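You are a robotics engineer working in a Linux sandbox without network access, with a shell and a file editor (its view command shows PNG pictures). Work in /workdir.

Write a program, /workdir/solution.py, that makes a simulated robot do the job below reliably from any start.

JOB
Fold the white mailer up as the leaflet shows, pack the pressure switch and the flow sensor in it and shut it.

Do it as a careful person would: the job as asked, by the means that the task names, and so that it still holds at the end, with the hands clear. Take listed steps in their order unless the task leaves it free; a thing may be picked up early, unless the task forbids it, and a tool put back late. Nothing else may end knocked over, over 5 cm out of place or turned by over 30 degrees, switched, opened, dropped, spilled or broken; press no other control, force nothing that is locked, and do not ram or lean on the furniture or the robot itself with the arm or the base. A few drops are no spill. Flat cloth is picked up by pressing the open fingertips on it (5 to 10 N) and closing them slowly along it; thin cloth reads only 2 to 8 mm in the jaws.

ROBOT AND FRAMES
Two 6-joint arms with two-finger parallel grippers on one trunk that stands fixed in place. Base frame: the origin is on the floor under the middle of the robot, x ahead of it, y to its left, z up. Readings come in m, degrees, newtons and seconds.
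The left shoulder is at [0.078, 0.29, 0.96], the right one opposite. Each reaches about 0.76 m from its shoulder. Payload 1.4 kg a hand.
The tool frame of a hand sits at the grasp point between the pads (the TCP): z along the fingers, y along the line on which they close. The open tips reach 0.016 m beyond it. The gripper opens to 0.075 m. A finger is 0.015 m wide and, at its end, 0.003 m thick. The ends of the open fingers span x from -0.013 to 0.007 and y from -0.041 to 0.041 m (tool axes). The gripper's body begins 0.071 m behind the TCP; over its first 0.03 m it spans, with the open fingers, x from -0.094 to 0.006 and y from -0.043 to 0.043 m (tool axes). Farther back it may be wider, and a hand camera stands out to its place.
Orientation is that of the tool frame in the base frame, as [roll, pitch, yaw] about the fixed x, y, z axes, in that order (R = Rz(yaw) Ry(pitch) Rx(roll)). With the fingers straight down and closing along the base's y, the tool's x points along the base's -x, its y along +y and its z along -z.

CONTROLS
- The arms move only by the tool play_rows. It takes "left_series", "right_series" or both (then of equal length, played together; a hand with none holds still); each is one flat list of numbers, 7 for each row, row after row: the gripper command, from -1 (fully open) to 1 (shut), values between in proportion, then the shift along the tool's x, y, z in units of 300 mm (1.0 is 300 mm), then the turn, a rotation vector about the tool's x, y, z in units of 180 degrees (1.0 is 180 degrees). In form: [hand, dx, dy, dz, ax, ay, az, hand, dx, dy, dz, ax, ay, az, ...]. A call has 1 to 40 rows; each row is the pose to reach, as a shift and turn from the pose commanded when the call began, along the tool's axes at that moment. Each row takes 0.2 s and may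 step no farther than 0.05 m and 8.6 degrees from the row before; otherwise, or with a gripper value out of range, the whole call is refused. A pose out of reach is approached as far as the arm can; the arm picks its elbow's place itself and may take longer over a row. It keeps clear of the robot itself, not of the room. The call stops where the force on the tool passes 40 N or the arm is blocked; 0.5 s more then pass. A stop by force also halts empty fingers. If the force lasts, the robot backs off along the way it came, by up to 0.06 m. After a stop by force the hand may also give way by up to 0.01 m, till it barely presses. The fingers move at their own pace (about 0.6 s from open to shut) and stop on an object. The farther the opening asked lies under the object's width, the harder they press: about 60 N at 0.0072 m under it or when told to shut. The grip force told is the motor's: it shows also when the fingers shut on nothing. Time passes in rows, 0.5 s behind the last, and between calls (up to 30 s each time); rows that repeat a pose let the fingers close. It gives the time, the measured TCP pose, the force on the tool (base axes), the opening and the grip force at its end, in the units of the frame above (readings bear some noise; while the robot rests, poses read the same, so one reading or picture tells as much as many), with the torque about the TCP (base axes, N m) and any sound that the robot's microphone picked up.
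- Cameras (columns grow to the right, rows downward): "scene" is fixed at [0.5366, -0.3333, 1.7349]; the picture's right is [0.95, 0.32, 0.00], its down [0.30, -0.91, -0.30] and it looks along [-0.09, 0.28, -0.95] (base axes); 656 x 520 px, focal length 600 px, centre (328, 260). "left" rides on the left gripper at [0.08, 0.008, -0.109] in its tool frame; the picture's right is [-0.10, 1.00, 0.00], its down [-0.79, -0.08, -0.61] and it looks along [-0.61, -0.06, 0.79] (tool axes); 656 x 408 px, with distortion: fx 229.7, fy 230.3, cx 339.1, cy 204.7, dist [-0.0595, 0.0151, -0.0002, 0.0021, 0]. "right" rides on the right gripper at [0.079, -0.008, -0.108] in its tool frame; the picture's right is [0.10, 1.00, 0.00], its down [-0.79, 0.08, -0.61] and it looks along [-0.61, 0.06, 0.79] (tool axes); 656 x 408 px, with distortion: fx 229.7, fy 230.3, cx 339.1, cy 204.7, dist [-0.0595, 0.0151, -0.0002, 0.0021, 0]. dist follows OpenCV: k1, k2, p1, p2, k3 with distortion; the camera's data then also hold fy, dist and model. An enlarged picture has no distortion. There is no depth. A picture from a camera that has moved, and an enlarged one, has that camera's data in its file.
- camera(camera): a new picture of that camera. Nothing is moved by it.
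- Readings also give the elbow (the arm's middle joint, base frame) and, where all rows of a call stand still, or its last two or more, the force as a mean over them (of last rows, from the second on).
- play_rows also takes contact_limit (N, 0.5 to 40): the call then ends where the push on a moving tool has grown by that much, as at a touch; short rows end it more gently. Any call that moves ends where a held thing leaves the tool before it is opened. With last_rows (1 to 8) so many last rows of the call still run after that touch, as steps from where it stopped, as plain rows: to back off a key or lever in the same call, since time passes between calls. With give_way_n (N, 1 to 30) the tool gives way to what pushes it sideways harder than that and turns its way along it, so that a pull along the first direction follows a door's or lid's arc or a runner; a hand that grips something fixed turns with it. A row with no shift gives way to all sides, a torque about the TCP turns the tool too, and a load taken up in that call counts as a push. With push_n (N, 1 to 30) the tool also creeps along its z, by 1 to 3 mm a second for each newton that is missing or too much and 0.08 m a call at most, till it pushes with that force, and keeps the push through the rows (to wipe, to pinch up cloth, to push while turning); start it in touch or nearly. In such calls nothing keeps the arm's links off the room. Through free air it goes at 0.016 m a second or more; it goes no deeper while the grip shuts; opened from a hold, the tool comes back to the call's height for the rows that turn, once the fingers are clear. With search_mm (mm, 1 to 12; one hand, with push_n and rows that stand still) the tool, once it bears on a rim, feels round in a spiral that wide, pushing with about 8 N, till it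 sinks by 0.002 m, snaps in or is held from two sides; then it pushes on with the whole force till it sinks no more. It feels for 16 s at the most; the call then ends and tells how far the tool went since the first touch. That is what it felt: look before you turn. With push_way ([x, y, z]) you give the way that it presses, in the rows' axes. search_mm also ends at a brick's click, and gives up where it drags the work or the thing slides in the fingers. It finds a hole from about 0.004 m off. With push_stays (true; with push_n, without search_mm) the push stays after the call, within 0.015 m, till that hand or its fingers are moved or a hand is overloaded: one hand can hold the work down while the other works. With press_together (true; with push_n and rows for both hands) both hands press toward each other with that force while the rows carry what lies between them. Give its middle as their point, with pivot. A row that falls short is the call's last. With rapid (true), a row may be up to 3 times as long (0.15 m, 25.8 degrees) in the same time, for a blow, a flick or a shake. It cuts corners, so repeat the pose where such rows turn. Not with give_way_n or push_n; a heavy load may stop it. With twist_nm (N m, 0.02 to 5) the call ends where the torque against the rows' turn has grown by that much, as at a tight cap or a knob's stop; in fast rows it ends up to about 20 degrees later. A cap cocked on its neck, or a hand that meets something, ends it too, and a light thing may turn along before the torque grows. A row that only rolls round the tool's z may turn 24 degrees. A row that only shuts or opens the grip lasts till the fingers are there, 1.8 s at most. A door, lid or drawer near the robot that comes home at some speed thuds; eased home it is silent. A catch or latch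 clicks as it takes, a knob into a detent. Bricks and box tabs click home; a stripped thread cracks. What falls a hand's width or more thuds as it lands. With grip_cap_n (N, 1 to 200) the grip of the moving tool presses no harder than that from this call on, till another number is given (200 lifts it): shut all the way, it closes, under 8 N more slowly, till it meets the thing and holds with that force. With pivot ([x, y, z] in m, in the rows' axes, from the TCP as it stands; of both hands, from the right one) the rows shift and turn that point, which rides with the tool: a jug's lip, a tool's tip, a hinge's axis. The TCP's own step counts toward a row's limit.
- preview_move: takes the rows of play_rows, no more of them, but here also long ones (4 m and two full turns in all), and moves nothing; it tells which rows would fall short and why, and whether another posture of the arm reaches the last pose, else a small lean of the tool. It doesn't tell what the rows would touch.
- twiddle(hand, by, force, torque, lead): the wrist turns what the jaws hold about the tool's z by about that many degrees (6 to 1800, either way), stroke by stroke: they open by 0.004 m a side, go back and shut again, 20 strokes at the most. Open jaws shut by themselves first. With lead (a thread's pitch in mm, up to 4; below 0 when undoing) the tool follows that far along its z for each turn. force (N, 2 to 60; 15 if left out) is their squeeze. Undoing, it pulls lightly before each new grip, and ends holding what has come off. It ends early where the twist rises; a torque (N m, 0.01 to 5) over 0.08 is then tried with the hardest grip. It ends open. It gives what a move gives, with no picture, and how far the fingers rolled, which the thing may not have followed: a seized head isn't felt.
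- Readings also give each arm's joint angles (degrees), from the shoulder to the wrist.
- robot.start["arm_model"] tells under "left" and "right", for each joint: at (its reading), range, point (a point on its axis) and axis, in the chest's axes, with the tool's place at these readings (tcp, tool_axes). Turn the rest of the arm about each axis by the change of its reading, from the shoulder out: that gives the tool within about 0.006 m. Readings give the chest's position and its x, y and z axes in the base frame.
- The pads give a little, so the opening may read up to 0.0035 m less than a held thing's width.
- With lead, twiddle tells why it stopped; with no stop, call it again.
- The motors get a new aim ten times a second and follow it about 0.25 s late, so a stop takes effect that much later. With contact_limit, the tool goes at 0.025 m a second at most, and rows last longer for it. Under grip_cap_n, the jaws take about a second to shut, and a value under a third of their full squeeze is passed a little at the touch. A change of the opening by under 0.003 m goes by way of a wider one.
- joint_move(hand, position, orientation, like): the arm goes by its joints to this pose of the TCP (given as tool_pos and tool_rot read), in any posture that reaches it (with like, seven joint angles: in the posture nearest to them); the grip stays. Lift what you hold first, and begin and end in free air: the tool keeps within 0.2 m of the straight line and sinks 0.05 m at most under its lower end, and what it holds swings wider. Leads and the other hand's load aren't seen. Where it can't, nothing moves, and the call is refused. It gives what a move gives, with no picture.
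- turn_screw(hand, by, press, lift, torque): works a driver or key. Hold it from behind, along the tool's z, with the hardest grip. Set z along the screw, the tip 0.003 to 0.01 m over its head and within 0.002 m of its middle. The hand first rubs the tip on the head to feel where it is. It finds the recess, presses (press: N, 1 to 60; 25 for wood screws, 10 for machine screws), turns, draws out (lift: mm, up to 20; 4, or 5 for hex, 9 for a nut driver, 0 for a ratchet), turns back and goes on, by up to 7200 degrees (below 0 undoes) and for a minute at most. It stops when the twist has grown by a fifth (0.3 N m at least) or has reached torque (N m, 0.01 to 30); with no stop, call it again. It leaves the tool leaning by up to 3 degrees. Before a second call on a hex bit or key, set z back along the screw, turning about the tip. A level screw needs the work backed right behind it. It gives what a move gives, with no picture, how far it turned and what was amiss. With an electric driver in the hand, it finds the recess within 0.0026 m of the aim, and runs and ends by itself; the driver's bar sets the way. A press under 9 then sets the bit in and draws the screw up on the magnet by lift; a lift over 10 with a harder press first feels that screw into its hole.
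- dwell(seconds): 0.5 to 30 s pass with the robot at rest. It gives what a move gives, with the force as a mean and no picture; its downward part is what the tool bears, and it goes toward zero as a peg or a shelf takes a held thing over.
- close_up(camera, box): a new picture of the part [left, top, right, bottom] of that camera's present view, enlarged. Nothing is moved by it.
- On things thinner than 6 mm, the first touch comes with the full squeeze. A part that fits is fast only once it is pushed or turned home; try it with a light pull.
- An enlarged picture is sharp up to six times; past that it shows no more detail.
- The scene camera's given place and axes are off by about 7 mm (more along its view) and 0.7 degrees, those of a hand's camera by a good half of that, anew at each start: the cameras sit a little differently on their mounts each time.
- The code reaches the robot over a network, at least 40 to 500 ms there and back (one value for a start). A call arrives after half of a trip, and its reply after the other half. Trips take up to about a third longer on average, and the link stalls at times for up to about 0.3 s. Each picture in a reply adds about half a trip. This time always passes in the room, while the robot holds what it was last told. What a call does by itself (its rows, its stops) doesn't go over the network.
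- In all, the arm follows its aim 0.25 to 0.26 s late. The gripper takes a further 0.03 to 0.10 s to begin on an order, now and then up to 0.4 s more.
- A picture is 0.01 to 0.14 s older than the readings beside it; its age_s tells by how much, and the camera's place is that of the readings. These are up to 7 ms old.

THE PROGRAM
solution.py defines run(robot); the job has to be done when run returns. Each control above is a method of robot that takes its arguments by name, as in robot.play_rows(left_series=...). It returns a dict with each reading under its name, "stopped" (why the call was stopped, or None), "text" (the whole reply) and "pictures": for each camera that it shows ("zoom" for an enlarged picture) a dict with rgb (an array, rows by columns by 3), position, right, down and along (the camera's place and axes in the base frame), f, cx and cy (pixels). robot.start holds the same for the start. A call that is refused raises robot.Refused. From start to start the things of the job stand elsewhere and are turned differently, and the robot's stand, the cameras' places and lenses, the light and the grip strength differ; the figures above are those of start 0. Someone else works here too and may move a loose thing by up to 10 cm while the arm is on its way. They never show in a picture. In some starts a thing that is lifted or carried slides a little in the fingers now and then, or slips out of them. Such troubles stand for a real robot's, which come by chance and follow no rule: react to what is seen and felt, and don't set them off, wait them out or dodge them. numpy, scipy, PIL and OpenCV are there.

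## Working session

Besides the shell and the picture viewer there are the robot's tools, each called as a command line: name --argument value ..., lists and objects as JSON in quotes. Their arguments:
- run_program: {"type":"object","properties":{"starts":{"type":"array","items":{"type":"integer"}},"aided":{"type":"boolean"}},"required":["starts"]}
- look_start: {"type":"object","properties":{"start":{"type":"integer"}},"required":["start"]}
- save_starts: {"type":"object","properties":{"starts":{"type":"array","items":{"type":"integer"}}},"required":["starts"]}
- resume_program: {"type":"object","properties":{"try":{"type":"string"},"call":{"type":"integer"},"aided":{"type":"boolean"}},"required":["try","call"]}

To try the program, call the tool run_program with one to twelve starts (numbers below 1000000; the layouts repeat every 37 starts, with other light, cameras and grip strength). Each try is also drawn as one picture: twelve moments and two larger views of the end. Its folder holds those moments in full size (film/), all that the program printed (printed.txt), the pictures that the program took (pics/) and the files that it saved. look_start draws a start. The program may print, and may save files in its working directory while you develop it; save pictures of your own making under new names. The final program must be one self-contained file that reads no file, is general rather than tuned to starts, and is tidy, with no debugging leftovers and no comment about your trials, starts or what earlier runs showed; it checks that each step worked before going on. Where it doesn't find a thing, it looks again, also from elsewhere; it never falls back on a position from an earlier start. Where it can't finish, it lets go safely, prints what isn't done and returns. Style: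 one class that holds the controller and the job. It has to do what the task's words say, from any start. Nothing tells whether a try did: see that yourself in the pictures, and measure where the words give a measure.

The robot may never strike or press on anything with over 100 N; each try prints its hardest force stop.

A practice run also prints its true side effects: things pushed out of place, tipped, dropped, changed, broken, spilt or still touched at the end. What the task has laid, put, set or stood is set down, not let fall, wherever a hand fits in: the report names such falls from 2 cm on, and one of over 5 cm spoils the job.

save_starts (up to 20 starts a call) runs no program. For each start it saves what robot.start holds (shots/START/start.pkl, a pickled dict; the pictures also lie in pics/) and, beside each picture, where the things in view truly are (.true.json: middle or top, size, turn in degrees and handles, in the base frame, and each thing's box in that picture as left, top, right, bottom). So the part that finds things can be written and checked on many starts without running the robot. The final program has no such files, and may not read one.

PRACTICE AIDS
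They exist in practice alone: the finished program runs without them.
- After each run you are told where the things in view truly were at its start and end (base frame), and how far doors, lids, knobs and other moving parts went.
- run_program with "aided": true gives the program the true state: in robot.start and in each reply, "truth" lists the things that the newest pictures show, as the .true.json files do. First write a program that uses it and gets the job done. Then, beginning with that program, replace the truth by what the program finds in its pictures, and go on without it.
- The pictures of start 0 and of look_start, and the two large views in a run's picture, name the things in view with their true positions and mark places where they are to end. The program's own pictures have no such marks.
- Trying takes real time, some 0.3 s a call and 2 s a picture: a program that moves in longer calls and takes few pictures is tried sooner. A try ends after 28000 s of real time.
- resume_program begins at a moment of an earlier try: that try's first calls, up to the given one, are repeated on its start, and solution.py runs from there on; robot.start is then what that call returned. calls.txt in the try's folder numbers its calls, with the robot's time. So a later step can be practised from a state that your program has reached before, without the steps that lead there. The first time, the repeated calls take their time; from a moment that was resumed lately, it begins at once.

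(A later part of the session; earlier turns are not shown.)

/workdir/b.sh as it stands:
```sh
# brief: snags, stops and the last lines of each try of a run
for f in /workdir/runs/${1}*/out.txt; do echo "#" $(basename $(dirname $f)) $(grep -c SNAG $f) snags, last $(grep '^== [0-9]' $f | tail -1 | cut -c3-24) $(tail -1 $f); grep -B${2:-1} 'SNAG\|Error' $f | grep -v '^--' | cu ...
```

run_program --starts '[21,17,4,1,14,10,20,31]' --aided true

```text
start 21: the program ran to its end; ended at 554 s after 237 calls; force stops 0; side effects: mailer lid is still touched; mailer right dust is still touched; picture: runs/110_start21/film.png
truly, at the start (base frame, m): white mailer middle [0.272, 0.122, 0.741], turned -20.0 degrees; pressure switch middle [0.673, -0.011, 0.754], turned 109.0 degrees; white mailer inside top [0.273, 0.125, 0.743], turned -20.0 degrees; flow sensor middle [0.586, -0.033, 0.754], turned 99.0 degrees; white mailer back wall middle [0.3, 0.196, 0.741], turned to -0.0 degrees (shut 90.0, open 0.0); white mailer lid middle [0.327, 0.268, 0.741], turned to -0.0 degrees (shut 90.0, open 0.0); white mailer right lid wing middle [0.413, 0.237, 0.741], turned to 0.0 degrees (shut 90.0, open 0.0); white mailer right back ear middle [0.395, 0.159, 0.741], turned to 0.0 degrees (shut 90.0, open 0.0); white mailer left lid wing middle [0.241, 0.301, 0.741], turned to 0.0 degrees (shut 90.0, open 0.0); white mailer tuck flap middle [0.352, 0.337, 0.741], turned to -0.0 degrees (shut 90.0, open 0.0); white mailer left back ear middle [0.203, 0.23, 0.741], turned to 0.0 degrees (shut 90.0, open 0.0); white mailer right outer wall middle [0.376, 0.083, 0.741], turned to -0.0 degrees (shut 90.0, open 0.0); white mailer left outer wall middle [0.168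, 0.16, 0.741], turned to -0.0 degrees (shut 90.0, open 0.0); white mailer right wall top middle [0.405, 0.072, 0.741], turned to -0.0 degrees (shut 90.0, open 0.0); white mailer left wall top middle [0.139, 0.171, 0.741], turned to -0.0 degrees (shut 90.0, open 0.0); white mailer front wall middle [0.244, 0.048, 0.741], turned to 0.0 degrees (shut 90.0, open 0.0)
truly, at the end (base frame, m): white mailer middle [0.388, 0.054, 0.742], turned -95.0 degrees; pressure switch middle [0.688, -0.043, 0.754], turned 105.0 degrees; white mailer inside top [0.392, 0.054, 0.743], turned -95.0 degrees; flow sensor middle [0.6, -0.058, 0.754], turned 94.0 degrees; white mailer right lid wing middle [0.458, -0.044, 0.843], turned to 0.1 degrees (shut 90.0, open 0.0); white mailer lid middle [0.466, 0.047, 0.843], turned to 5.7 degrees (shut 90.0, open 0.0); white mailer left front ear middle [0.344, 0.16, 0.768], turned to 9.3 degrees (shut 90.0, open 0.0); white mailer tuck flap middle [0.481, 0.046, 0.915], turned to 0.3 degrees (shut 90.0, open 0.0); white mailer right back ear middle [0.419, -0.035, 0.773], turned to 75.2 degrees (shut 90.0, open 0.0); white mailer back wall middle [0.447, 0.049, 0.768], turned to 72.5 degrees (shut 90.0, open 0.0); white mailer left wall top middle [0.399, 0.195, 0.743], turned to 1.1 degrees (shut 90.0, open 0.0); white mailer left outer wall middle [0.397, 0.165, 0.742], turned to 0.6 degrees (shut 90.0, open 0.0); white mailer right inner wall middle [0.376, -0.087, 0.807], turned to 1.2 degrees (shut 90.0, open 0.0); white mailer left inner wall middle [0.402, 0.225, 0.744], turned to 0.7 degrees (shut 90.0, open 0.0); white mailer right wall top middle [0.377, -0.071, 0.782], turned to 11.9 degrees (shut 90.0, open 0.0); white mailer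 right outer wall middle [0.379, -0.049, 0.76], turned to 43.5 degrees (shut 90.0, open 0.0)
truly, parts that move: white mailer back wall turns from 90 (shut) to 0 (open) degrees: -0 at the start, -0 to 78.7 on the way, 72.5 at the end; white mailer lid turns from 90 (shut) to 0 (open) degrees: -0 at the start, -5.1 to 7 on the way, 5.7 at the end; white mailer right lid wing turns from 90 (shut) to 0 (open) degrees: 0 at the start, 0 to 0.2 on the way, 0.1 at the end; white mailer right back ear turns from 90 (shut) to 0 (open) degrees: 0 at the start, -1.1 to 86 on the way, 75.2 at the end; white mailer left lid wing turns from 90 (shut) to 0 (open) degrees: 0 at the start, -6.7 to 0.3 on the way, -0.6 at the end; white mailer tuck flap turns from 90 (shut) to 0 (open) degrees: -0 at the start, -0 to 0.4 on the way, 0.3 at the end; white mailer left back ear turns from 90 (shut) to 0 (open) degrees: 0 at the start, 0 to 78 on the way, 78 at the end; white mailer right outer wall turns from 90 (shut) to 0 (open) degrees: -0 at the start, -0.1 to 78.4 on the way, 43.5 at the end
Trying to fold the front wall up: the front wall does not stand.
Trying to fold the left ears in: a place is out of reach.
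Trying to fold the left ears in: an ear does not stay in.

start 17: the program ran to its end; ended at 578 s after 292 calls; force stops 0; side effects: calibration tray was pushed out of place; flow sensor is still touched; picture: runs/110_start17/film.png
truly, at the start (base frame, m): white mailer middle [0.251, 0.081, 0.741], turned -64.0 degrees; pressure switch middle [0.505, -0.068, 0.754], turned 139.0 degrees; white mailer inside top [0.254, 0.082, 0.743], turned -64.0 degrees; flow sensor middle [0.441, -0.131, 0.754], turned 129.0 degrees; white mailer lid middle [0.391, 0.149, 0.741], turned to -0.0 degrees (shut 90.0, open 0.0); white mailer right inner wall middle [0.326, -0.074, 0.741], turned to -0.0 degrees (shut 90.0, open 0.0); white mailer left lid wing middle [0.352, 0.232, 0.741], turned to 0.0 degrees (shut 90.0, open 0.0); white mailer back wall middle [0.322, 0.115, 0.741], turned to -0.0 degrees (shut 90.0, open 0.0); white mailer right wall top middle [0.313, -0.047, 0.741], turned to -0.0 degrees (shut 90.0, open 0.0); white mailer left back ear middle [0.276, 0.207, 0.741], turned to 0.0 degrees (shut 90.0, open 0.0); white mailer tuck flap middle [0.458, 0.181, 0.741], turned to -0.0 degrees (shut 90.0, open 0.0); white mailer right outer wall middle [0.299, -0.019, 0.741], turned to -0.0 degrees (shut 90.0, open 0.0); white mailer right front ear middle [0.226, -0.045, 0.741], turned to -0.0 degrees (shut 90.0, open 0.0); white mailer right lid wing middle [0.432, 0.067, 0.741], turned to 0.0 degrees (shut 90.0, open 0.0); white mailer right back ear middle [0.365, 0.023, 0.741], turned to 0.0 degrees (shut 90.0, open 0.0); white mailer left outer wall middle [0.202, 0.181, 0.741], turned to -0.0 degrees (shut 90.0, open 0.0)
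truly, at the end (base frame, m): white mailer middle [0.411, 0.151, 0.741], turned -64.0 degrees; pressure switch middle [0.54, -0.134, 0.754], turned 115.0 degrees; white mailer inside top [0.414, 0.153, 0.743], turned -64.0 degrees; flow sensor middle [0.383, 0.172, 0.85], turned 27.0 degrees; white mailer left wall top middle [0.375, 0.223, 0.797], turned to 80.9 degrees (shut 90.0, open 0.0); white mailer lid middle [0.466, 0.179, 0.846], turned to -6.6 degrees (shut 90.0, open 0.0); white mailer left inner wall middle [0.377, 0.22, 0.771], turned to 98.3 degrees (shut 90.0, open 0.0); white mailer left lid wing middle [0.425, 0.261, 0.846], turned to -0.4 degrees (shut 90.0, open 0.0); white mailer front wall middle [0.364, 0.128, 0.769], turned to 89.4 degrees (shut 90.0, open 0.0); white mailer left front ear middle [0.349, 0.21, 0.768], turned to 89.4 degrees (shut 90.0, open 0.0); white mailer left outer wall middle [0.374, 0.226, 0.769], turned to 89.5 degrees (shut 90.0, open 0.0); white mailer left back ear middle [0.402, 0.236, 0.769], turned to 89.4 degrees (shut 90.0, open 0.0); white mailer tuck flap middle [0.477, 0.184, 0.918], turned to 0.3 degrees (shut 90.0, open 0.0); white mailer back wall middle [0.458, 0.175, 0.769], turned to 87.4 degrees (shut 90.0, open 0.0); white mailer right wall top middle [0.446, 0.079, 0.797], turned to 82.7 degrees (shut 90.0, open 0.0); white mailer right inner wall middle [0.445, 0.083, 0.771], turned to 96.5 degrees (shut 90.0, open 0.0)
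truly, parts that move: white mailer lid turns from 90 (shut) to 0 (open) degrees: -0 at the start, -10.8 to 3.7 on the way, -6.6 at the end; white mailer right inner wall turns from 90 (shut) to 0 (open) degrees: -0 at the start, -0 to 106.9 on the way, 96.5 at the end; white mailer left lid wing turns from 90 (shut) to 0 (open) degrees: 0 at the start, -4.7 to 1.3 on the way, -0.4 at the end; white mailer back wall turns from 90 (shut) to 0 (open) degrees: -0 at the start, -0 to 92.7 on the way, 87.4 at the end; white mailer right wall top turns from 90 (shut) to 0 (open) degrees: -0 at the start, -0.3 to 99.2 on the way, 82.7 at the end; white mailer left back ear turns from 90 (shut) to 0 (open) degrees: 0 at the start, -3.6 to 95.6 on the way, 89.4 at the end; white mailer tuck flap turns from 90 (shut) to 0 (open) degrees: -0 at the start, -0 to 0.4 on the way, 0.3 at the end; white mailer right outer wall turns from 90 (shut) to 0 (open) degrees: -0 at the start, -0.1 to 90.3 on the way, 89.5 at the end

start 4: the program ran to its end; ended at 645 s after 401 calls; force stops 1, the hardest at 40 N; side effects: pressure switch is still touched; picture: runs/110_start4/film.png
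truly, at the start (base frame, m): white mailer middle [0.319, 0.19, 0.741], turned -22.0 degrees; pressure switch middle [0.509, -0.093, 0.754], turned -32.0 degrees; white mailer inside top [0.321, 0.194, 0.743], turned -22.0 degrees; flow sensor middle [0.562, -0.021, 0.754], turned -42.0 degrees; white mailer back wall middle [0.349, 0.264, 0.741], turned to -0.0 degrees (shut 90.0, open 0.0); white mailer lid middle [0.377, 0.336, 0.741], turned to -0.0 degrees (shut 90.0, open 0.0); white mailer left back ear middle [0.253, 0.3, 0.741], turned to 0.0 degrees (shut 90.0, open 0.0); white mailer left lid wing middle [0.292, 0.37, 0.741], turned to 0.0 degrees (shut 90.0, open 0.0); white mailer right back ear middle [0.443, 0.224, 0.741], turned to 0.0 degrees (shut 90.0, open 0.0); white mailer right lid wing middle [0.463, 0.302, 0.741], turned to 0.0 degrees (shut 90.0, open 0.0); white mailer left outer wall middle [0.216, 0.231, 0.741], turned to -0.0 degrees (shut 90.0, open 0.0); white mailer tuck flap middle [0.405, 0.404, 0.741], turned to -0.0 degrees (shut 90.0, open 0.0); white mailer right outer wall middle [0.422, 0.149, 0.741], turned to -0.0 degrees (shut 90.0, open 0.0); white mailer left wall top middle [0.188, 0.243, 0.741], turned to -0.0 degrees (shut 90.0, open 0.0); white mailer front wall middle [0.29, 0.117, 0.741], turned to 0.0 degrees (shut 90.0, open 0.0); white mailer right wall top middle [0.451, 0.138, 0.741], turned to -0.0 degrees (shut 90.0, open 0.0)
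truly, at the end (base frame, m): white mailer middle [0.391, 0.167, 0.741], turned -48.0 degrees; pressure switch middle [0.368, 0.189, 0.845], turned 44.0 degrees; white mailer inside top [0.394, 0.169, 0.743], turned -48.0 degrees; flow sensor middle [0.595, -0.064, 0.754], turned -60.0 degrees; white mailer left wall top middle [0.337, 0.226, 0.797], turned to 80.1 degrees (shut 90.0, open 0.0); white mailer lid middle [0.438, 0.21, 0.846], turned to -6.2 degrees (shut 90.0, open 0.0); white mailer left inner wall middle [0.34, 0.223, 0.771], turned to 99.0 degrees (shut 90.0, open 0.0); white mailer front wall middle [0.353, 0.132, 0.769], turned to 88.9 degrees (shut 90.0, open 0.0); white mailer left lid wing middle [0.377, 0.278, 0.846], turned to -0.7 degrees (shut 90.0, open 0.0); white mailer left front ear middle [0.315, 0.206, 0.768], turned to 89.4 degrees (shut 90.0, open 0.0); white mailer left outer wall middle [0.335, 0.228, 0.769], turned to 89.5 degrees (shut 90.0, open 0.0); white mailer left back ear middle [0.36, 0.247, 0.769], turned to 89.4 degrees (shut 90.0, open 0.0); white mailer back wall middle [0.431, 0.203, 0.769], turned to 86.2 degrees (shut 90.0, open 0.0); white mailer tuck flap middle [0.448, 0.218, 0.918], turned to 0.1 degrees (shut 90.0, open 0.0); white mailer right wall top middle [0.445, 0.107, 0.797], turned to 82.2 degrees (shut 90.0, open 0.0); white mailer right inner wall middle [0.443, 0.11, 0.771], turned to 97.0 degrees (shut 90.0, open 0.0)
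truly, parts that move: white mailer back wall turns from 90 (shut) to 0 (open) degrees: -0 at the start, -0 to 90.8 on the way, 86.2 at the end; white mailer lid turns from 90 (shut) to 0 (open) degrees: -0 at the start, -9 to 6.8 on the way, -6.2 at the end; white mailer left back ear turns from 90 (shut) to 0 (open) degrees: 0 at the start, 0 to 91.9 on the way, 89.4 at the end; white mailer left lid wing turns from 90 (shut) to 0 (open) degrees: 0 at the start, -3.5 to 1.4 on the way, -0.7 at the end; white mailer right back ear turns from 90 (shut) to 0 (open) degrees: 0 at the start, -1.3 to 89.8 on the way, 89.4 at the end; white mailer right lid wing turns from 90 (shut) to 0 (open) degrees: 0 at the start, 0 to 0.2 on the way, 0.2 at the end; white mailer left outer wall turns from 90 (shut) to 0 (open) degrees: -0 at the start, -0 to 90 on the way, 89.5 at the end; white mailer tuck flap turns from 90 (shut) to 0 (open) degrees: -0 at the start, -0 to 0.1 on the way, 0.1 at the end
Trying to fold the front wall up: stopped in row 1 (left hand): the force on the tool passed its limit at 40 N (the readings are from after the stop); the commanded pose is now the measured one.

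start 1: the program ran to its end; ended at 753 s after 415 calls; force stops 1, the hardest at 40 N; side effects: none; picture: runs/110_start1/film.png
truly, at the start (base frame, m): white mailer middle [0.258, 0.09, 0.741], turned -82.0 degrees; pressure switch middle [0.646, -0.076, 0.754], turned 28.0 degrees; white mailer inside top [0.262, 0.091, 0.743], turned -82.0 degrees; flow sensor middle [0.61, 0.006, 0.754], turned 18.0 degrees; white mailer left back ear middle [0.321, 0.202, 0.741], turned to 0.0 degrees (shut 90.0, open 0.0); white mailer left lid wing middle [0.401, 0.203, 0.741], turned to 0.0 degrees (shut 90.0, open 0.0); white mailer left outer wall middle [0.243, 0.2, 0.741], turned to -0.0 degrees (shut 90.0, open 0.0); white mailer left wall top middle [0.239, 0.231, 0.741], turned to -0.0 degrees (shut 90.0, open 0.0); white mailer back wall middle [0.337, 0.101, 0.741], turned to -0.0 degrees (shut 90.0, open 0.0); white mailer left inner wall middle [0.234, 0.26, 0.741], turned to -0.0 degrees (shut 90.0, open 0.0); white mailer lid middle [0.413, 0.112, 0.741], turned to -0.0 degrees (shut 90.0, open 0.0); white mailer left front ear middle [0.167, 0.181, 0.741], turned to -0.0 degrees (shut 90.0, open 0.0); white mailer tuck flap middle [0.486, 0.122, 0.741], turned to -0.0 degrees (shut 90.0, open 0.0); white mailer front wall middle [0.181, 0.079, 0.741], turned to 0.0 degrees (shut 90.0, open 0.0); white mailer right lid wing middle [0.427, 0.021, 0.741], turned to 0.0 degrees (shut 90.0, open 0.0); white mailer right back ear middle [0.349, 0.0, 0.741], turned to 0.0 degrees (shut 90.0, open 0.0)
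truly, at the end (base frame, m): white mailer middle [0.284, 0.147, 0.768], turned -83.0 degrees; pressure switch middle [0.645, -0.076, 0.754], turned 28.0 degrees; white mailer inside top [0.288, 0.147, 0.767], turned -83.0 degrees; flow sensor middle [0.61, 0.007, 0.754], turned 18.0 degrees; white mailer left wall top middle [0.304, 0.23, 0.816], turned to 80.9 degrees (shut 90.0, open 0.0); white mailer left outer wall middle [0.289, 0.231, 0.792], turned to 89.5 degrees (shut 90.0, open 0.0); white mailer left lid wing middle [0.378, 0.25, 0.827], turned to 0.3 degrees (shut 90.0, open 0.0); white mailer left inner wall middle [0.291, 0.224, 0.793], turned to 98.2 degrees (shut 90.0, open 0.0); white mailer front wall middle [0.254, 0.143, 0.818], turned to 89.7 degrees (shut 90.0, open 0.0); white mailer lid middle [0.388, 0.159, 0.827], turned to -5.5 degrees (shut 90.0, open 0.0); white mailer tuck flap middle [0.433, 0.164, 0.884], turned to 0.3 degrees (shut 90.0, open 0.0); white mailer back wall middle [0.343, 0.153, 0.764], turned to 88.8 degrees (shut 90.0, open 0.0); white mailer right wall top middle [0.322, 0.07, 0.815], turned to 82.1 degrees (shut 90.0, open 0.0); white mailer right front ear middle [0.282, 0.066, 0.806], turned to 89.4 degrees (shut 90.0, open 0.0); white mailer right inner wall middle [0.308, 0.072, 0.793], turned to 97.1 degrees (shut 90.0, open 0.0); white mailer right outer wall middle [0.308, 0.065, 0.792], turned to 89.5 degrees (shut 90.0, open 0.0)
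truly, parts that move: white mailer left back ear turns from 90 (shut) to 0 (open) degrees: 0 at the start, -4.9 to 92.3 on the way, 89.4 at the end; white mailer left lid wing turns from 90 (shut) to 0 (open) degrees: 0 at the start, -12.1 to 1.4 on the way, 0.3 at the end; white mailer left outer wall turns from 90 (shut) to 0 (open) degrees: -0 at the start, -0 to 90.3 on the way, 89.5 at the end; white mailer left wall top turns from 90 (shut) to 0 (open) degrees: -0 at the start, -0 to 98.9 on the way, 80.9 at the end; white mailer back wall turns from 90 (shut) to 0 (open) degrees: -0 at the start, -0.1 to 92.8 on the way, 88.8 at the end; white mailer left inner wall turns from 90 (shut) to 0 (open) degrees: -0 at the start, -0 to 108.1 on the way, 98.2 at the end; white mailer lid turns from 90 (shut) to 0 (open) degrees: -0 at the start, -10.4 to 9 on the way, -5.5 at the end; white mailer left front ear turns from 90 (shut) to 0 (open) degrees: -0 at the start, -24.4 to 89.7 on the way, 89.4 at the end
Trying to fold the left ears in: an ear does not stay in.
Trying to fold the left ears in: stopped in row 6 (left hand): the force on the tool passed its limit at 40 N (the readings are from after the stop); the commanded pose is now the measured one.
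Trying to pack the first item: the mailer could not be made out.
Trying to pack the first item: the mailer could not be made out.

start 14: the program ran to its end; ended at 564 s after 298 calls; force stops 1, the hardest at 40 N; side effects: pressure switch is still touched; picture: runs/110_start14/film.png
truly, at the start (base frame, m): white mailer middle [0.365, 0.002, 0.741], turned -73.0 degrees; pressure switch middle [0.685, -0.111, 0.754], turned -123.0 degrees; white mailer inside top [0.369, 0.003, 0.743], turned -73.0 degrees; flow sensor middle [0.755, -0.166, 0.754], turned -133.0 degrees; white mailer left front ear middle [0.26, 0.076, 0.741], turned to -0.0 degrees (shut 90.0, open 0.0); white mailer left outer wall middle [0.332, 0.108, 0.741], turned to -0.0 degrees (shut 90.0, open 0.0); white mailer left wall top middle [0.323, 0.137, 0.741], turned to -0.0 degrees (shut 90.0, open 0.0); white mailer left inner wall middle [0.314, 0.166, 0.741], turned to -0.0 degrees (shut 90.0, open 0.0); white mailer front wall middle [0.29, -0.022, 0.741], turned to 0.0 degrees (shut 90.0, open 0.0); white mailer left back ear middle [0.408, 0.123, 0.741], turned to 0.0 degrees (shut 90.0, open 0.0); white mailer back wall middle [0.441, 0.025, 0.741], turned to -0.0 degrees (shut 90.0, open 0.0); white mailer right front ear middle [0.322, -0.119, 0.741], turned to -0.0 degrees (shut 90.0, open 0.0); white mailer left lid wing middle [0.487, 0.136, 0.741], turned to 0.0 degrees (shut 90.0, open 0.0); white mailer right outer wall middle [0.398, -0.104, 0.741], turned to -0.0 degrees (shut 90.0, open 0.0); white mailer lid middle [0.514, 0.048, 0.741], turned to -0.0 degrees (shut 90.0, open 0.0); white mailer right back ear middle [0.47, -0.073,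 0.741], turned to 0.0 degrees (shut 90.0, open 0.0)
truly, at the end (base frame, m): white mailer middle [0.457, 0.005, 0.741], turned -97.0 degrees; pressure switch middle [0.45, 0.009, 0.845], turned 173.0 degrees; white mailer inside top [0.461, 0.005, 0.743], turned -97.0 degrees; flow sensor middle [0.756, -0.166, 0.754], turned -133.0 degrees; white mailer lid middle [0.518, -0.002, 0.846], turned to -5.4 degrees (shut 90.0, open 0.0); white mailer left wall top middle [0.467, 0.085, 0.797], turned to 81.6 degrees (shut 90.0, open 0.0); white mailer back wall middle [0.509, -0.001, 0.769], turned to 87.3 degrees (shut 90.0, open 0.0); white mailer front wall middle [0.405, 0.012, 0.769], turned to 89.1 degrees (shut 90.0, open 0.0); white mailer right wall top middle [0.447, -0.074, 0.797], turned to 79.9 degrees (shut 90.0, open 0.0); white mailer tuck flap middle [0.528, -0.003, 0.919], turned to 0.2 degrees (shut 90.0, open 0.0); white mailer left lid wing middle [0.529, 0.089, 0.846], turned to -0.2 degrees (shut 90.0, open 0.0); white mailer left inner wall middle [0.466, 0.081, 0.771], turned to 97.6 degrees (shut 90.0, open 0.0); white mailer right inner wall middle [0.448, -0.07, 0.771], turned to 99.2 degrees (shut 90.0, open 0.0); white mailer right lid wing middle [0.506, -0.093, 0.846], turned to 0.1 degrees (shut 90.0, open 0.0); white mailer left outer wall middle [0.467, 0.088, 0.769], turned to 89.5 degrees (shut 90.0, open 0.0); white mailer left back ear middle [0.497, 0.081, 0.769], turned to 89.4 degrees (shut 90.0, open 0.0)
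truly, parts that move: white mailer left front ear turns from 90 (shut) to 0 (open) degrees: -0 at the start, -16.9 to 90.4 on the way, 89.4 at the end; white mailer left outer wall turns from 90 (shut) to 0 (open) degrees: -0 at the start, -0 to 90.4 on the way, 89.5 at the end; white mailer left wall top turns from 90 (shut) to 0 (open) degrees: -0 at the start, -0 to 98.9 on the way, 81.6 at the end; white mailer left inner wall turns from 90 (shut) to 0 (open) degrees: -0 at the start, -0 to 110.2 on the way, 97.6 at the end; white mailer front wall turns from 90 (shut) to 0 (open) degrees: 0 at the start, 0 to 143 on the way, 89.1 at the end; white mailer left back ear turns from 90 (shut) to 0 (open) degrees: 0 at the start, -2.8 to 92.7 on the way, 89.4 at the end; white mailer back wall turns from 90 (shut) to 0 (open) degrees: -0 at the start, -0.1 to 92.7 on the way, 87.3 at the end; white mailer right front ear turns from 90 (shut) to 0 (open) degrees: -0 at the start, -16.9 to 90 on the way, 89.4 at the end
Trying to fold the left ears in: an ear does not stay in.
Trying to fold the left ears in: stopped in row 6 (left hand): the force on the tool passed its limit at 40 N (the readings are from after the stop); the commanded pose is now the measured one.

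start 10: the program ran to its end; ended at 548 s after 290 calls; force stops 2, the hardest at 40 N; side effects: flow sensor is still touched; picture: runs/110_start10/film.png
truly, at the start (base frame, m): white mailer middle [0.327, 0.071, 0.741], turned -36.0 degrees; pressure switch middle [0.711, -0.062, 0.754], turned 151.0 degrees; white mailer inside top [0.33, 0.074, 0.743], turned -36.0 degrees; flow sensor middle [0.661, -0.137, 0.754], turned 141.0 degrees; white mailer left back ear middle [0.29, 0.194, 0.741], turned to 0.0 degrees (shut 90.0, open 0.0); white mailer back wall middle [0.374, 0.135, 0.741], turned to -0.0 degrees (shut 90.0, open 0.0); white mailer left outer wall middle [0.237, 0.136, 0.741], turned to -0.0 degrees (shut 90.0, open 0.0); white mailer left wall top middle [0.212, 0.154, 0.741], turned to -0.0 degrees (shut 90.0, open 0.0); white mailer left inner wall middle [0.188, 0.172, 0.741], turned to -0.0 degrees (shut 90.0, open 0.0); white mailer left front ear middle [0.199, 0.068, 0.741], turned to -0.0 degrees (shut 90.0, open 0.0); white mailer left lid wing middle [0.345, 0.252, 0.741], turned to 0.0 degrees (shut 90.0, open 0.0); white mailer front wall middle [0.281, 0.007, 0.741], turned to 0.0 degrees (shut 90.0, open 0.0); white mailer lid middle [0.419, 0.198, 0.741], turned to -0.0 degrees (shut 90.0, open 0.0); white mailer right front ear middle [0.365, -0.052, 0.741], turned to -0.0 degrees (shut 90.0, open 0.0); white mailer right back ear middle [0.456, 0.074, 0.741], turned to 0.0 degrees (shut 90.0, open 0.0); white mailer right outer wall middle [0.417, 0.006, 0.741], turned to -0.0 degrees (shut 90.0, open 0.0)
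truly, at the end (base frame, m): white mailer middle [0.45, 0.135, 0.741], turned -59.0 degrees; pressure switch middle [0.718, -0.056, 0.754], turned 151.0 degrees; white mailer inside top [0.453, 0.137, 0.743], turned -59.0 degrees; flow sensor middle [0.427, 0.154, 0.849], turned -149.0 degrees; white mailer left wall top middle [0.409, 0.204, 0.797], turned to 79.7 degrees (shut 90.0, open 0.0); white mailer lid middle [0.503, 0.166, 0.846], turned to -6.3 degrees (shut 90.0, open 0.0); white mailer front wall middle [0.405, 0.108, 0.769], turned to 88.7 degrees (shut 90.0, open 0.0); white mailer left inner wall middle [0.411, 0.201, 0.771], turned to 99.4 degrees (shut 90.0, open 0.0); white mailer left front ear middle [0.384, 0.189, 0.768], turned to 89.4 degrees (shut 90.0, open 0.0); white mailer left lid wing middle [0.456, 0.245, 0.846], turned to 0.1 degrees (shut 90.0, open 0.0); white mailer left outer wall middle [0.408, 0.207, 0.769], turned to 89.6 degrees (shut 90.0, open 0.0); white mailer left back ear middle [0.435, 0.219, 0.769], turned to 89.4 degrees (shut 90.0, open 0.0); white mailer tuck flap middle [0.512, 0.172, 0.919], turned to 0.4 degrees (shut 90.0, open 0.0); white mailer back wall middle [0.495, 0.162, 0.769], turned to 87.6 degrees (shut 90.0, open 0.0); white mailer right wall top middle [0.491, 0.066, 0.797], turned to 82.2 degrees (shut 90.0, open 0.0); white mailer right inner wall middle [0.489, 0.069, 0.771], turned to 97.0 degrees (shut 90.0, open 0.0)
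truly, parts that move: white mailer left back ear turns from 90 (shut) to 0 (open) degrees: 0 at the start, -3.9 to 92 on the way, 89.4 at the end; white mailer back wall turns from 90 (shut) to 0 (open) degrees: -0 at the start, -0.1 to 91.8 on the way, 87.6 at the end; white mailer left outer wall turns from 90 (shut) to 0 (open) degrees: -0 at the start, -0 to 90.2 on the way, 89.6 at the end; white mailer left wall top turns from 90 (shut) to 0 (open) degrees: -0 at the start, -0 to 98.9 on the way, 79.7 at the end; white mailer left inner wall turns from 90 (shut) to 0 (open) degrees: -0 at the start, -0 to 109.2 on the way, 99.4 at the end; white mailer left front ear turns from 90 (shut) to 0 (open) degrees: -0 at the start, -23.5 to 92.4 on the way, 89.4 at the end; white mailer left lid wing turns from 90 (shut) to 0 (open) degrees: 0 at the start, -8.8 to 1.4 on the way, 0.1 at the end; white mailer front wall turns from 90 (shut) to 0 (open) degrees: 0 at the start, 0 to 145.7 on the way, 88.7 at the end
Trying to fold the left ears in: stopped in row 39 (left hand): the force on the tool passed its limit at 40 N (the readings are from after the stop); the commanded pose is now the measured one.
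Trying to fold the left ears in: stopped in row 4 (left hand): the force on the tool passed its limit at 40 N (the readings are from after the stop); the commanded pose is now the measured one.

start 20: the program ran to its end; ended at 319 s after 148 calls; force stops 0; side effects: none; picture: runs/110_start20/film.png
truly, at the start (base frame, m): white mailer middle [0.482, 0.092, 0.741], turned -17.0 degrees; pressure switch middle [0.738, -0.186, 0.754], turned 65.0 degrees; white mailer inside top [0.483, 0.096, 0.743], turned -17.0 degrees; flow sensor middle [0.66, -0.141, 0.754], turned 55.0 degrees; white mailer front wall middle [0.459, 0.017, 0.741], turned to 0.0 degrees (shut 90.0, open 0.0); white mailer left front ear middle [0.361, 0.048, 0.741], turned to -0.0 degrees (shut 90.0, open 0.0); white mailer right front ear middle [0.557, -0.012, 0.741], turned to -0.0 degrees (shut 90.0, open 0.0); white mailer left lid wing middle [0.439, 0.269, 0.741], turned to 0.0 degrees (shut 90.0, open 0.0); white mailer left outer wall middle [0.375, 0.124, 0.741], turned to -0.0 degrees (shut 90.0, open 0.0); white mailer left wall top middle [0.346, 0.133, 0.741], turned to -0.0 degrees (shut 90.0, open 0.0); white mailer tuck flap middle [0.549, 0.312, 0.741], turned to -0.0 degrees (shut 90.0, open 0.0); white mailer left inner wall middle [0.317, 0.142, 0.741], turned to -0.0 degrees (shut 90.0, open 0.0); white mailer right outer wall middle [0.588, 0.06, 0.741], turned to -0.0 degrees (shut 90.0, open 0.0); white mailer left back ear middle [0.406, 0.196, 0.741], turned to 0.0 degrees (shut 90.0, open 0.0); mailer leaflet middle [0.704, 0.463, 0.873], turned -58.0 degrees; white mailer lid middle [0.527, 0.242, 0.741], turned to -0.0 degrees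 (shut 90.0, open 0.0)
truly, at the end (base frame, m): white mailer middle [0.482, 0.092, 0.741], turned -17.0 degrees; pressure switch middle [0.738, -0.186, 0.754], turned 65.0 degrees; white mailer inside top [0.483, 0.096, 0.743], turned -17.0 degrees; flow sensor middle [0.66, -0.141, 0.754], turned 55.0 degrees; white mailer left lid wing middle [0.439, 0.269, 0.741], turned to 0.0 degrees (shut 90.0, open 0.0); white mailer left back ear middle [0.406, 0.196, 0.741], turned to 0.0 degrees (shut 90.0, open 0.0); white mailer left inner wall middle [0.317, 0.142, 0.741], turned to -0.0 degrees (shut 90.0, open 0.0); white mailer left wall top middle [0.346, 0.133, 0.741], turned to -0.0 degrees (shut 90.0, open 0.0); white mailer left outer wall middle [0.375, 0.124, 0.741], turned to -0.0 degrees (shut 90.0, open 0.0); white mailer tuck flap middle [0.549, 0.312, 0.741], turned to -0.0 degrees (shut 90.0, open 0.0); white mailer lid middle [0.527, 0.242, 0.741], turned to -0.0 degrees (shut 90.0, open 0.0); white mailer back wall middle [0.505, 0.168, 0.741], turned to -0.0 degrees (shut 90.0, open 0.0); white mailer left front ear middle [0.361, 0.048, 0.741], turned to -0.0 degrees (shut 90.0, open 0.0)
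truly, parts that move: white mailer front wall turns from 90 (shut) to 0 (open) degrees: 0 at the start, 0 to 0 on the way, 0 at the end; white mailer left front ear turns from 90 (shut) to 0 (open) degrees: -0 at the start, -0 to -0 on the way, -0 at the end; white mailer right front ear turns from 90 (shut) to 0 (open) degrees: -0 at the start, -0 to -0 on the way, -0 at the end; white mailer left lid wing turns from 90 (shut) to 0 (open) degrees: 0 at the start, 0 to 0 on the way, 0 at the end; white mailer left outer wall turns from 90 (shut) to 0 (open) degrees: -0 at the start, -0 to -0 on the way, -0 at the end; white mailer left wall top turns from 90 (shut) to 0 (open) degrees: -0 at the start, -0 to -0 on the way, -0 at the end; white mailer tuck flap turns from 90 (shut) to 0 (open) degrees: -0 at the start, -0 to -0 on the way, -0 at the end; white mailer left inner wall turns from 90 (shut) to 0 (open) degrees: -0 at the start, -0 to -0 on the way, -0 at the end
Trying to find the mailer: the right camera did not make the blank out.
Trying to find the mailer: the right camera did not make the blank out.
Trying to find the mailer: the right camera did not make the blank out.

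start 31: the program ran to its end; ended at 487 s after 255 calls; force stops 0; side effects: pressure switch is still touched; picture: runs/110_start31/film.png
truly, at the start (base frame, m): white mailer middle [0.375, 0.07, 0.741], turned -65.0 degrees; pressure switch middle [0.634, -0.219, 0.754], turned -100.0 degrees; white mailer inside top [0.379, 0.072, 0.743], turned -65.0 degrees; flow sensor middle [0.721, -0.241, 0.754], turned -110.0 degrees; white mailer front wall middle [0.303, 0.038, 0.741], turned to 0.0 degrees (shut 90.0, open 0.0); white mailer left front ear middle [0.262, 0.131, 0.741], turned to -0.0 degrees (shut 90.0, open 0.0); white mailer left outer wall middle [0.329, 0.171, 0.741], turned to -0.0 degrees (shut 90.0, open 0.0); white mailer left wall top middle [0.316, 0.199, 0.741], turned to -0.0 degrees (shut 90.0, open 0.0); white mailer back wall middle [0.447, 0.103, 0.741], turned to -0.0 degrees (shut 90.0, open 0.0); white mailer left back ear middle [0.403, 0.196, 0.741], turned to 0.0 degrees (shut 90.0, open 0.0); white mailer left inner wall middle [0.303, 0.227, 0.741], turned to -0.0 degrees (shut 90.0, open 0.0); white mailer right front ear middle [0.347, -0.055, 0.741], turned to -0.0 degrees (shut 90.0, open 0.0); white mailer right outer wall middle [0.421, -0.031, 0.741], turned to -0.0 degrees (shut 90.0, open 0.0); white mailer right back ear middle [0.488, 0.01, 0.741], turned to 0.0 degrees (shut 90.0, open 0.0); white mailer right wall top middle [0.434, -0.059, 0.741], turned to -0.0 degrees (shut 90.0, open 0.0); white mailer lid middle [0.517, 0.135, 0.741], turned to -0.0 degrees (shut 90.0, open 0.0)
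truly, at the end (base frame, m): white mailer middle [0.493, 0.049, 0.741], turned -95.0 degrees; pressure switch middle [0.476, 0.079, 0.847], turned 175.0 degrees; white mailer inside top [0.497, 0.048, 0.743], turned -95.0 degrees; flow sensor middle [0.748, -0.257, 0.754], turned -108.0 degrees; white mailer left wall top middle [0.501, 0.129, 0.797], turned to 82.1 degrees (shut 90.0, open 0.0); white mailer lid middle [0.558, 0.043, 0.845], turned to -6.6 degrees (shut 90.0, open 0.0); white mailer front wall middle [0.441, 0.053, 0.769], turned to 88.4 degrees (shut 90.0, open 0.0); white mailer left inner wall middle [0.5, 0.125, 0.771], turned to 97.0 degrees (shut 90.0, open 0.0); white mailer left front ear middle [0.471, 0.131, 0.768], turned to 89.4 degrees (shut 90.0, open 0.0); white mailer left outer wall middle [0.501, 0.132, 0.769], turned to 89.5 degrees (shut 90.0, open 0.0); white mailer left lid wing middle [0.567, 0.134, 0.846], turned to -0.2 degrees (shut 90.0, open 0.0); white mailer left back ear middle [0.532, 0.126, 0.769], turned to 89.4 degrees (shut 90.0, open 0.0); white mailer back wall middle [0.547, 0.044, 0.769], turned to 85.8 degrees (shut 90.0, open 0.0); white mailer tuck flap middle [0.572, 0.042, 0.918], turned to 0.2 degrees (shut 90.0, open 0.0); white mailer right wall top middle [0.486, -0.031, 0.797], turned to 79.1 degrees (shut 90.0, open 0.0); white mailer right inner wall middle [0.487, -0.027, 0.771], turned to 100.0 degrees (shut 90.0, open 0.0)
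truly, parts that move: white mailer front wall turns from 90 (shut) to 0 (open) degrees: 0 at the start, 0 to 140.7 on the way, 88.4 at the end; white mailer left front ear turns from 90 (shut) to 0 (open) degrees: -0 at the start, -11.1 to 90.3 on the way, 89.4 at the end; white mailer left outer wall turns from 90 (shut) to 0 (open) degrees: -0 at the start, -0 to 90.2 on the way, 89.5 at the end; white mailer left wall top turns from 90 (shut) to 0 (open) degrees: -0 at the start, -0 to 98.2 on the way, 82.1 at the end; white mailer back wall turns from 90 (shut) to 0 (open) degrees: -0 at the start, -0.1 to 92.7 on the way, 85.8 at the end; white mailer left back ear turns from 90 (shut) to 0 (open) degrees: 0 at the start, 0 to 92.6 on the way, 89.4 at the end; white mailer left inner wall turns from 90 (shut) to 0 (open) degrees: -0 at the start, -0 to 108.7 on the way, 97 at the end; white mailer right front ear turns from 90 (shut) to 0 (open) degrees: -0 at the start, -11.1 to 90.2 on the way, 89.4 at the end
```

```bash
cd /workdir; sh b.sh 110
```

```text
# 110_start1 3 snags, last 10 pack the first ite == end t=747 cpu=142
268 fold_ears: box(0, 2, 0, 0) front? LOOK 0.88/642 front~60 feL~0(-9)
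268 do_job: L(-129 -39 79)-0-1-1 o0.0 F2 R(51 95 108)+6-13-8 o2.2 F2 front? SNAG an ear does not stay in ['fold_ears']
   ! 292 stopped stopped in row 6 (left hand): the force on the tool passed i
294 do_job: L(-93 -64 16)+0+0+0 o42.9 F3 R(54 83 107)+0+0+0 o1.9 F4 box(-1, 7, -1, 0) front=87 back=74 lid=4 feL=29 SNAG stopped in row 6 (left hand): the force on the tool passed its limit a ['fold_ears', 'perform', 'go', 'play']
395 approach: box(-13, -94, -1, 32) LOOK 0.33/191*
395 do_job: L(-263 -102 192)+0+1+0 o0.0 F1 R(-26 -7 105)+0-3+2 o31.3 F3 SNAG the mailer could not be made out ['pack_next', 'approach', 'look', 'make_out']
    b=pickle.dumps((i or 0,st,D,{k:v for k,v in Spy.start['pictures']['scene'].items() if k!='rgb'}))
_pickle.PicklingError: Can't pickle <class '<run_path>.Move'>: import of module '<run_path>' failed
! 292 stopped stopped in row 6 (left hand): the force on the tool passed i
! 385 right hand o row 7 (row 7: the arm would meet the robot's body; short b
# 110_start10 2 snags, last 10 pack the first ite == end t=548 cpu=91
   ! 158 stopped stopped in row 39 (left hand): the force on the tool passed 
160 do_job: L(-127 -83 13)+0+0+0 o13.6 F2 R(57 78 105)+0+0+0 o2.2 F4 box(2, 5, 2, 0) feL=-12 front? SNAG stopped in row 39 (left hand): the force on the tool passed its limit  ['fold_ears', 'perform', 'go', 'play']
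   ! 190 stopped stopped in row 4 (left hand): the force on the tool passed i
192 do_job: L(-95 -68 18)+0+0+0 o42.2 F3 R(53 87 108)+0+0+0 o2.0 F1 box(-5, 6, 0, 2) front=88 back=75 lid=4 feL=16 SNAG stopped in row 4 (left hand): the force on the tool passed its limit a ['fold_ears', 'perform', 'go', 'play']
    b=pickle.dumps((i or 0,st,D,{k:v for k,v in Spy.start['pictures']['scene'].items() if k!='rgb'}))
_pickle.PicklingError: Can't pickle <class '<run_path>.Move'>: import of module '<run_path>' failed
! 158 stopped stopped in row 39 (left hand): the force on the tool passed 
! 190 stopped stopped in row 4 (left hand): the force on the tool passed i
# 110_start14 2 snags, last 10 pack the first ite == end t=564 cpu=94
169 fold_ears: box(3, 5, 0, 24) front? LOOK 0.71/600 back~68(93) feR~82 outR~48(42)
169 do_job: L(-116 -49 79)+3-4-1 o2.0 F4 R(57 92 108)+3-9-8 o2.2 F3 front? SNAG an ear does not stay in ['fold_ears']
   ! 194 stopped stopped in row 6 (left hand): the force on the tool passed i
196 do_job: L(-93 -67 18)+0+0+0 o42.3 F2 R(53 79 103)+0+0+0 o2.0 F1 box(-5, 6, -1, 2) front=88 back=78 feL=20 SNAG stopped in row 6 (left hand): the force on the tool passed its limit a ['fold_ears', 'perform', 'go', 'play']
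    b=pickle.dumps((i or 0,st,D,{k:v for k,v in Spy.start['pictures']['scene'].items() if k!='rgb'}))
_pickle.PicklingError: Can't pickle <class '<run_path>.Move'>: import of module '<run_path>' failed
! 194 stopped stopped in row 6 (left hand): the force on the tool passed i
# 110_start17 0 snags, last 10 pack the first ite == end t=578 cpu=88
    b=pickle.dumps((i or 0,st,D,{k:v for k,v in Spy.start['pictures']['scene'].items() if k!='rgb'}))
_pickle.PicklingError: Can't pickle <class '<run_path>.Move'>: import of module '<run_path>' failed
# 110_start20 4 snags, last 0 find the mailer t=2 == end t=319 cpu=92
   REJECTED 12 [ 1.9  1.9 -0.5  1.9] [-6.1 -1.1  2.8 -5.8]
40 do_job: L(-323 208 190)+6+2-3 o0.0 F1 R(-83 -528 184)+1-2+1 o0.0 F1 box(0, 0, 0, 0) front? SNAG the right camera did not make the blank out ['survey']
   REJECTED 13 [ 1.9  1.9 -0.5  0.9] [-5.5 -0.7  3.3 -7. ]
77 do_job: L(-316 207 187)+0+2+0 o0.0 F1 R(-79 -533 185)+0+2-1 o0.0 F3 box(1, -2, 0, 0) front? SNAG the right camera did not make the blank out ['survey']
   REJECTED 12 [ 2.1  1.9 -0.3  0.6] [-6.7 -1.1  3.  -2.2]
114 do_job: L(-316 205 186)+1+5+0 o0.0 F0 R(-75 -536 194)+2+1-2 o0.0 F1 box(2, -3, 0, 0) front? SNAG the right camera did not make the blank out ['survey']
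   REJECTED 12 [ 1.9  2.  -0.3  2.3] [-6.  -1.2  2.7 -6.1]
148 do_job: L(-322 209 190)+9+6+1 o0.0 F1 R(-80 -530 183)+1+2-3 o0.0 F2 box(0, -1, 0, 0) front? SNAG the right camera did not make the blank out ['survey']
! 68 stopped stopped in row 6 (right hand): the arm was blocked; the comm
! 103 stopped stopped in row 7 (right hand): the arm was blocked; the comm
# 110_start21 4 snags, last 6 fold the left ears == end t=553 cpu=66
101 fold_front: box(-2, 2, -1, 0) LOOK 0.91/685
101 do_job: L(-6 20 71)+0-0-0 o0.0 F2 ^0.7 R(30 -105 63)-0-0-2 o0.0 F2 SNAG the front wall does not stand ['fold_front']
180 approach: box(2, -4, -1, 1) front? LOOK 0.85/455 feL~0 beL~0(6)
180 do_job: L(-51 70 108)-0-1+0 o2.1 F2 R(124 73 150)+1+1-0 o38.0 F5 front? SNAG a place is out of reach ['fold_ears', 'steady', 'get_hold', 'take', 'perform', 'go']
210 fold_ears: box(3, -1, 0, 0) front? LOOK 0.86/580 feL~19(-8) feR~83
210 do_job: L(-123 -27 79)-1-0-1 o0.0 F2 R(53 96 108)+5-15-9 o2.1 F3 front? SNAG an ear does not stay in ['fold_ears']
237 fold_ears: box(3, 0, -1, 0) front? LOOK 0.80/555 front~64 feL~5(9)
237 do_job: L(-117 -77 78)-1+0-1 o0.0 F1 R(57 83 108)+1-5-2 o2.1 F10 front? SNAG an ear does not stay in ['fold_ears']
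# 110_start31 0 snags, last 10 pack the first ite == end t=486 cpu=81
    b=pickle.dumps((i or 0,st,D,{k:v for k,v in Spy.start['pictures']['scene'].items() if k!='rgb'}))
_pickle.PicklingError: Can't pickle <class '<run_path>.Move'>: import of module '<run_path>' failed
# 110_start4 1 snags, last 10 pack the first ite == end t=644 cpu=102
   ! 265 stopped stopped in row 1 (left hand): the force on the tool passed i
267 do_job: L(23 25 9)+0+0+0 o0.0 F2 ^2.5 R(25 -22 32)+0+0+0 o0.0 F3 box(-2, 15, 2, 0) front=126 feL=-2 feR=-2 SNAG stopped in row 1 (left hand): the force on the tool passed its limit a ['fold_front', 'perform', 'go', 'play']
    b=pickle.dumps((i or 0,st,D,{k:v for k,v in Spy.start['pictures']['scene'].items() if k!='rgb'}))
_pickle.PicklingError: Can't pickle <class '<run_path>.Move'>: import of module '<run_path>' failed
! 265 stopped stopped in row 1 (left hand): the force on the tool passed i
```

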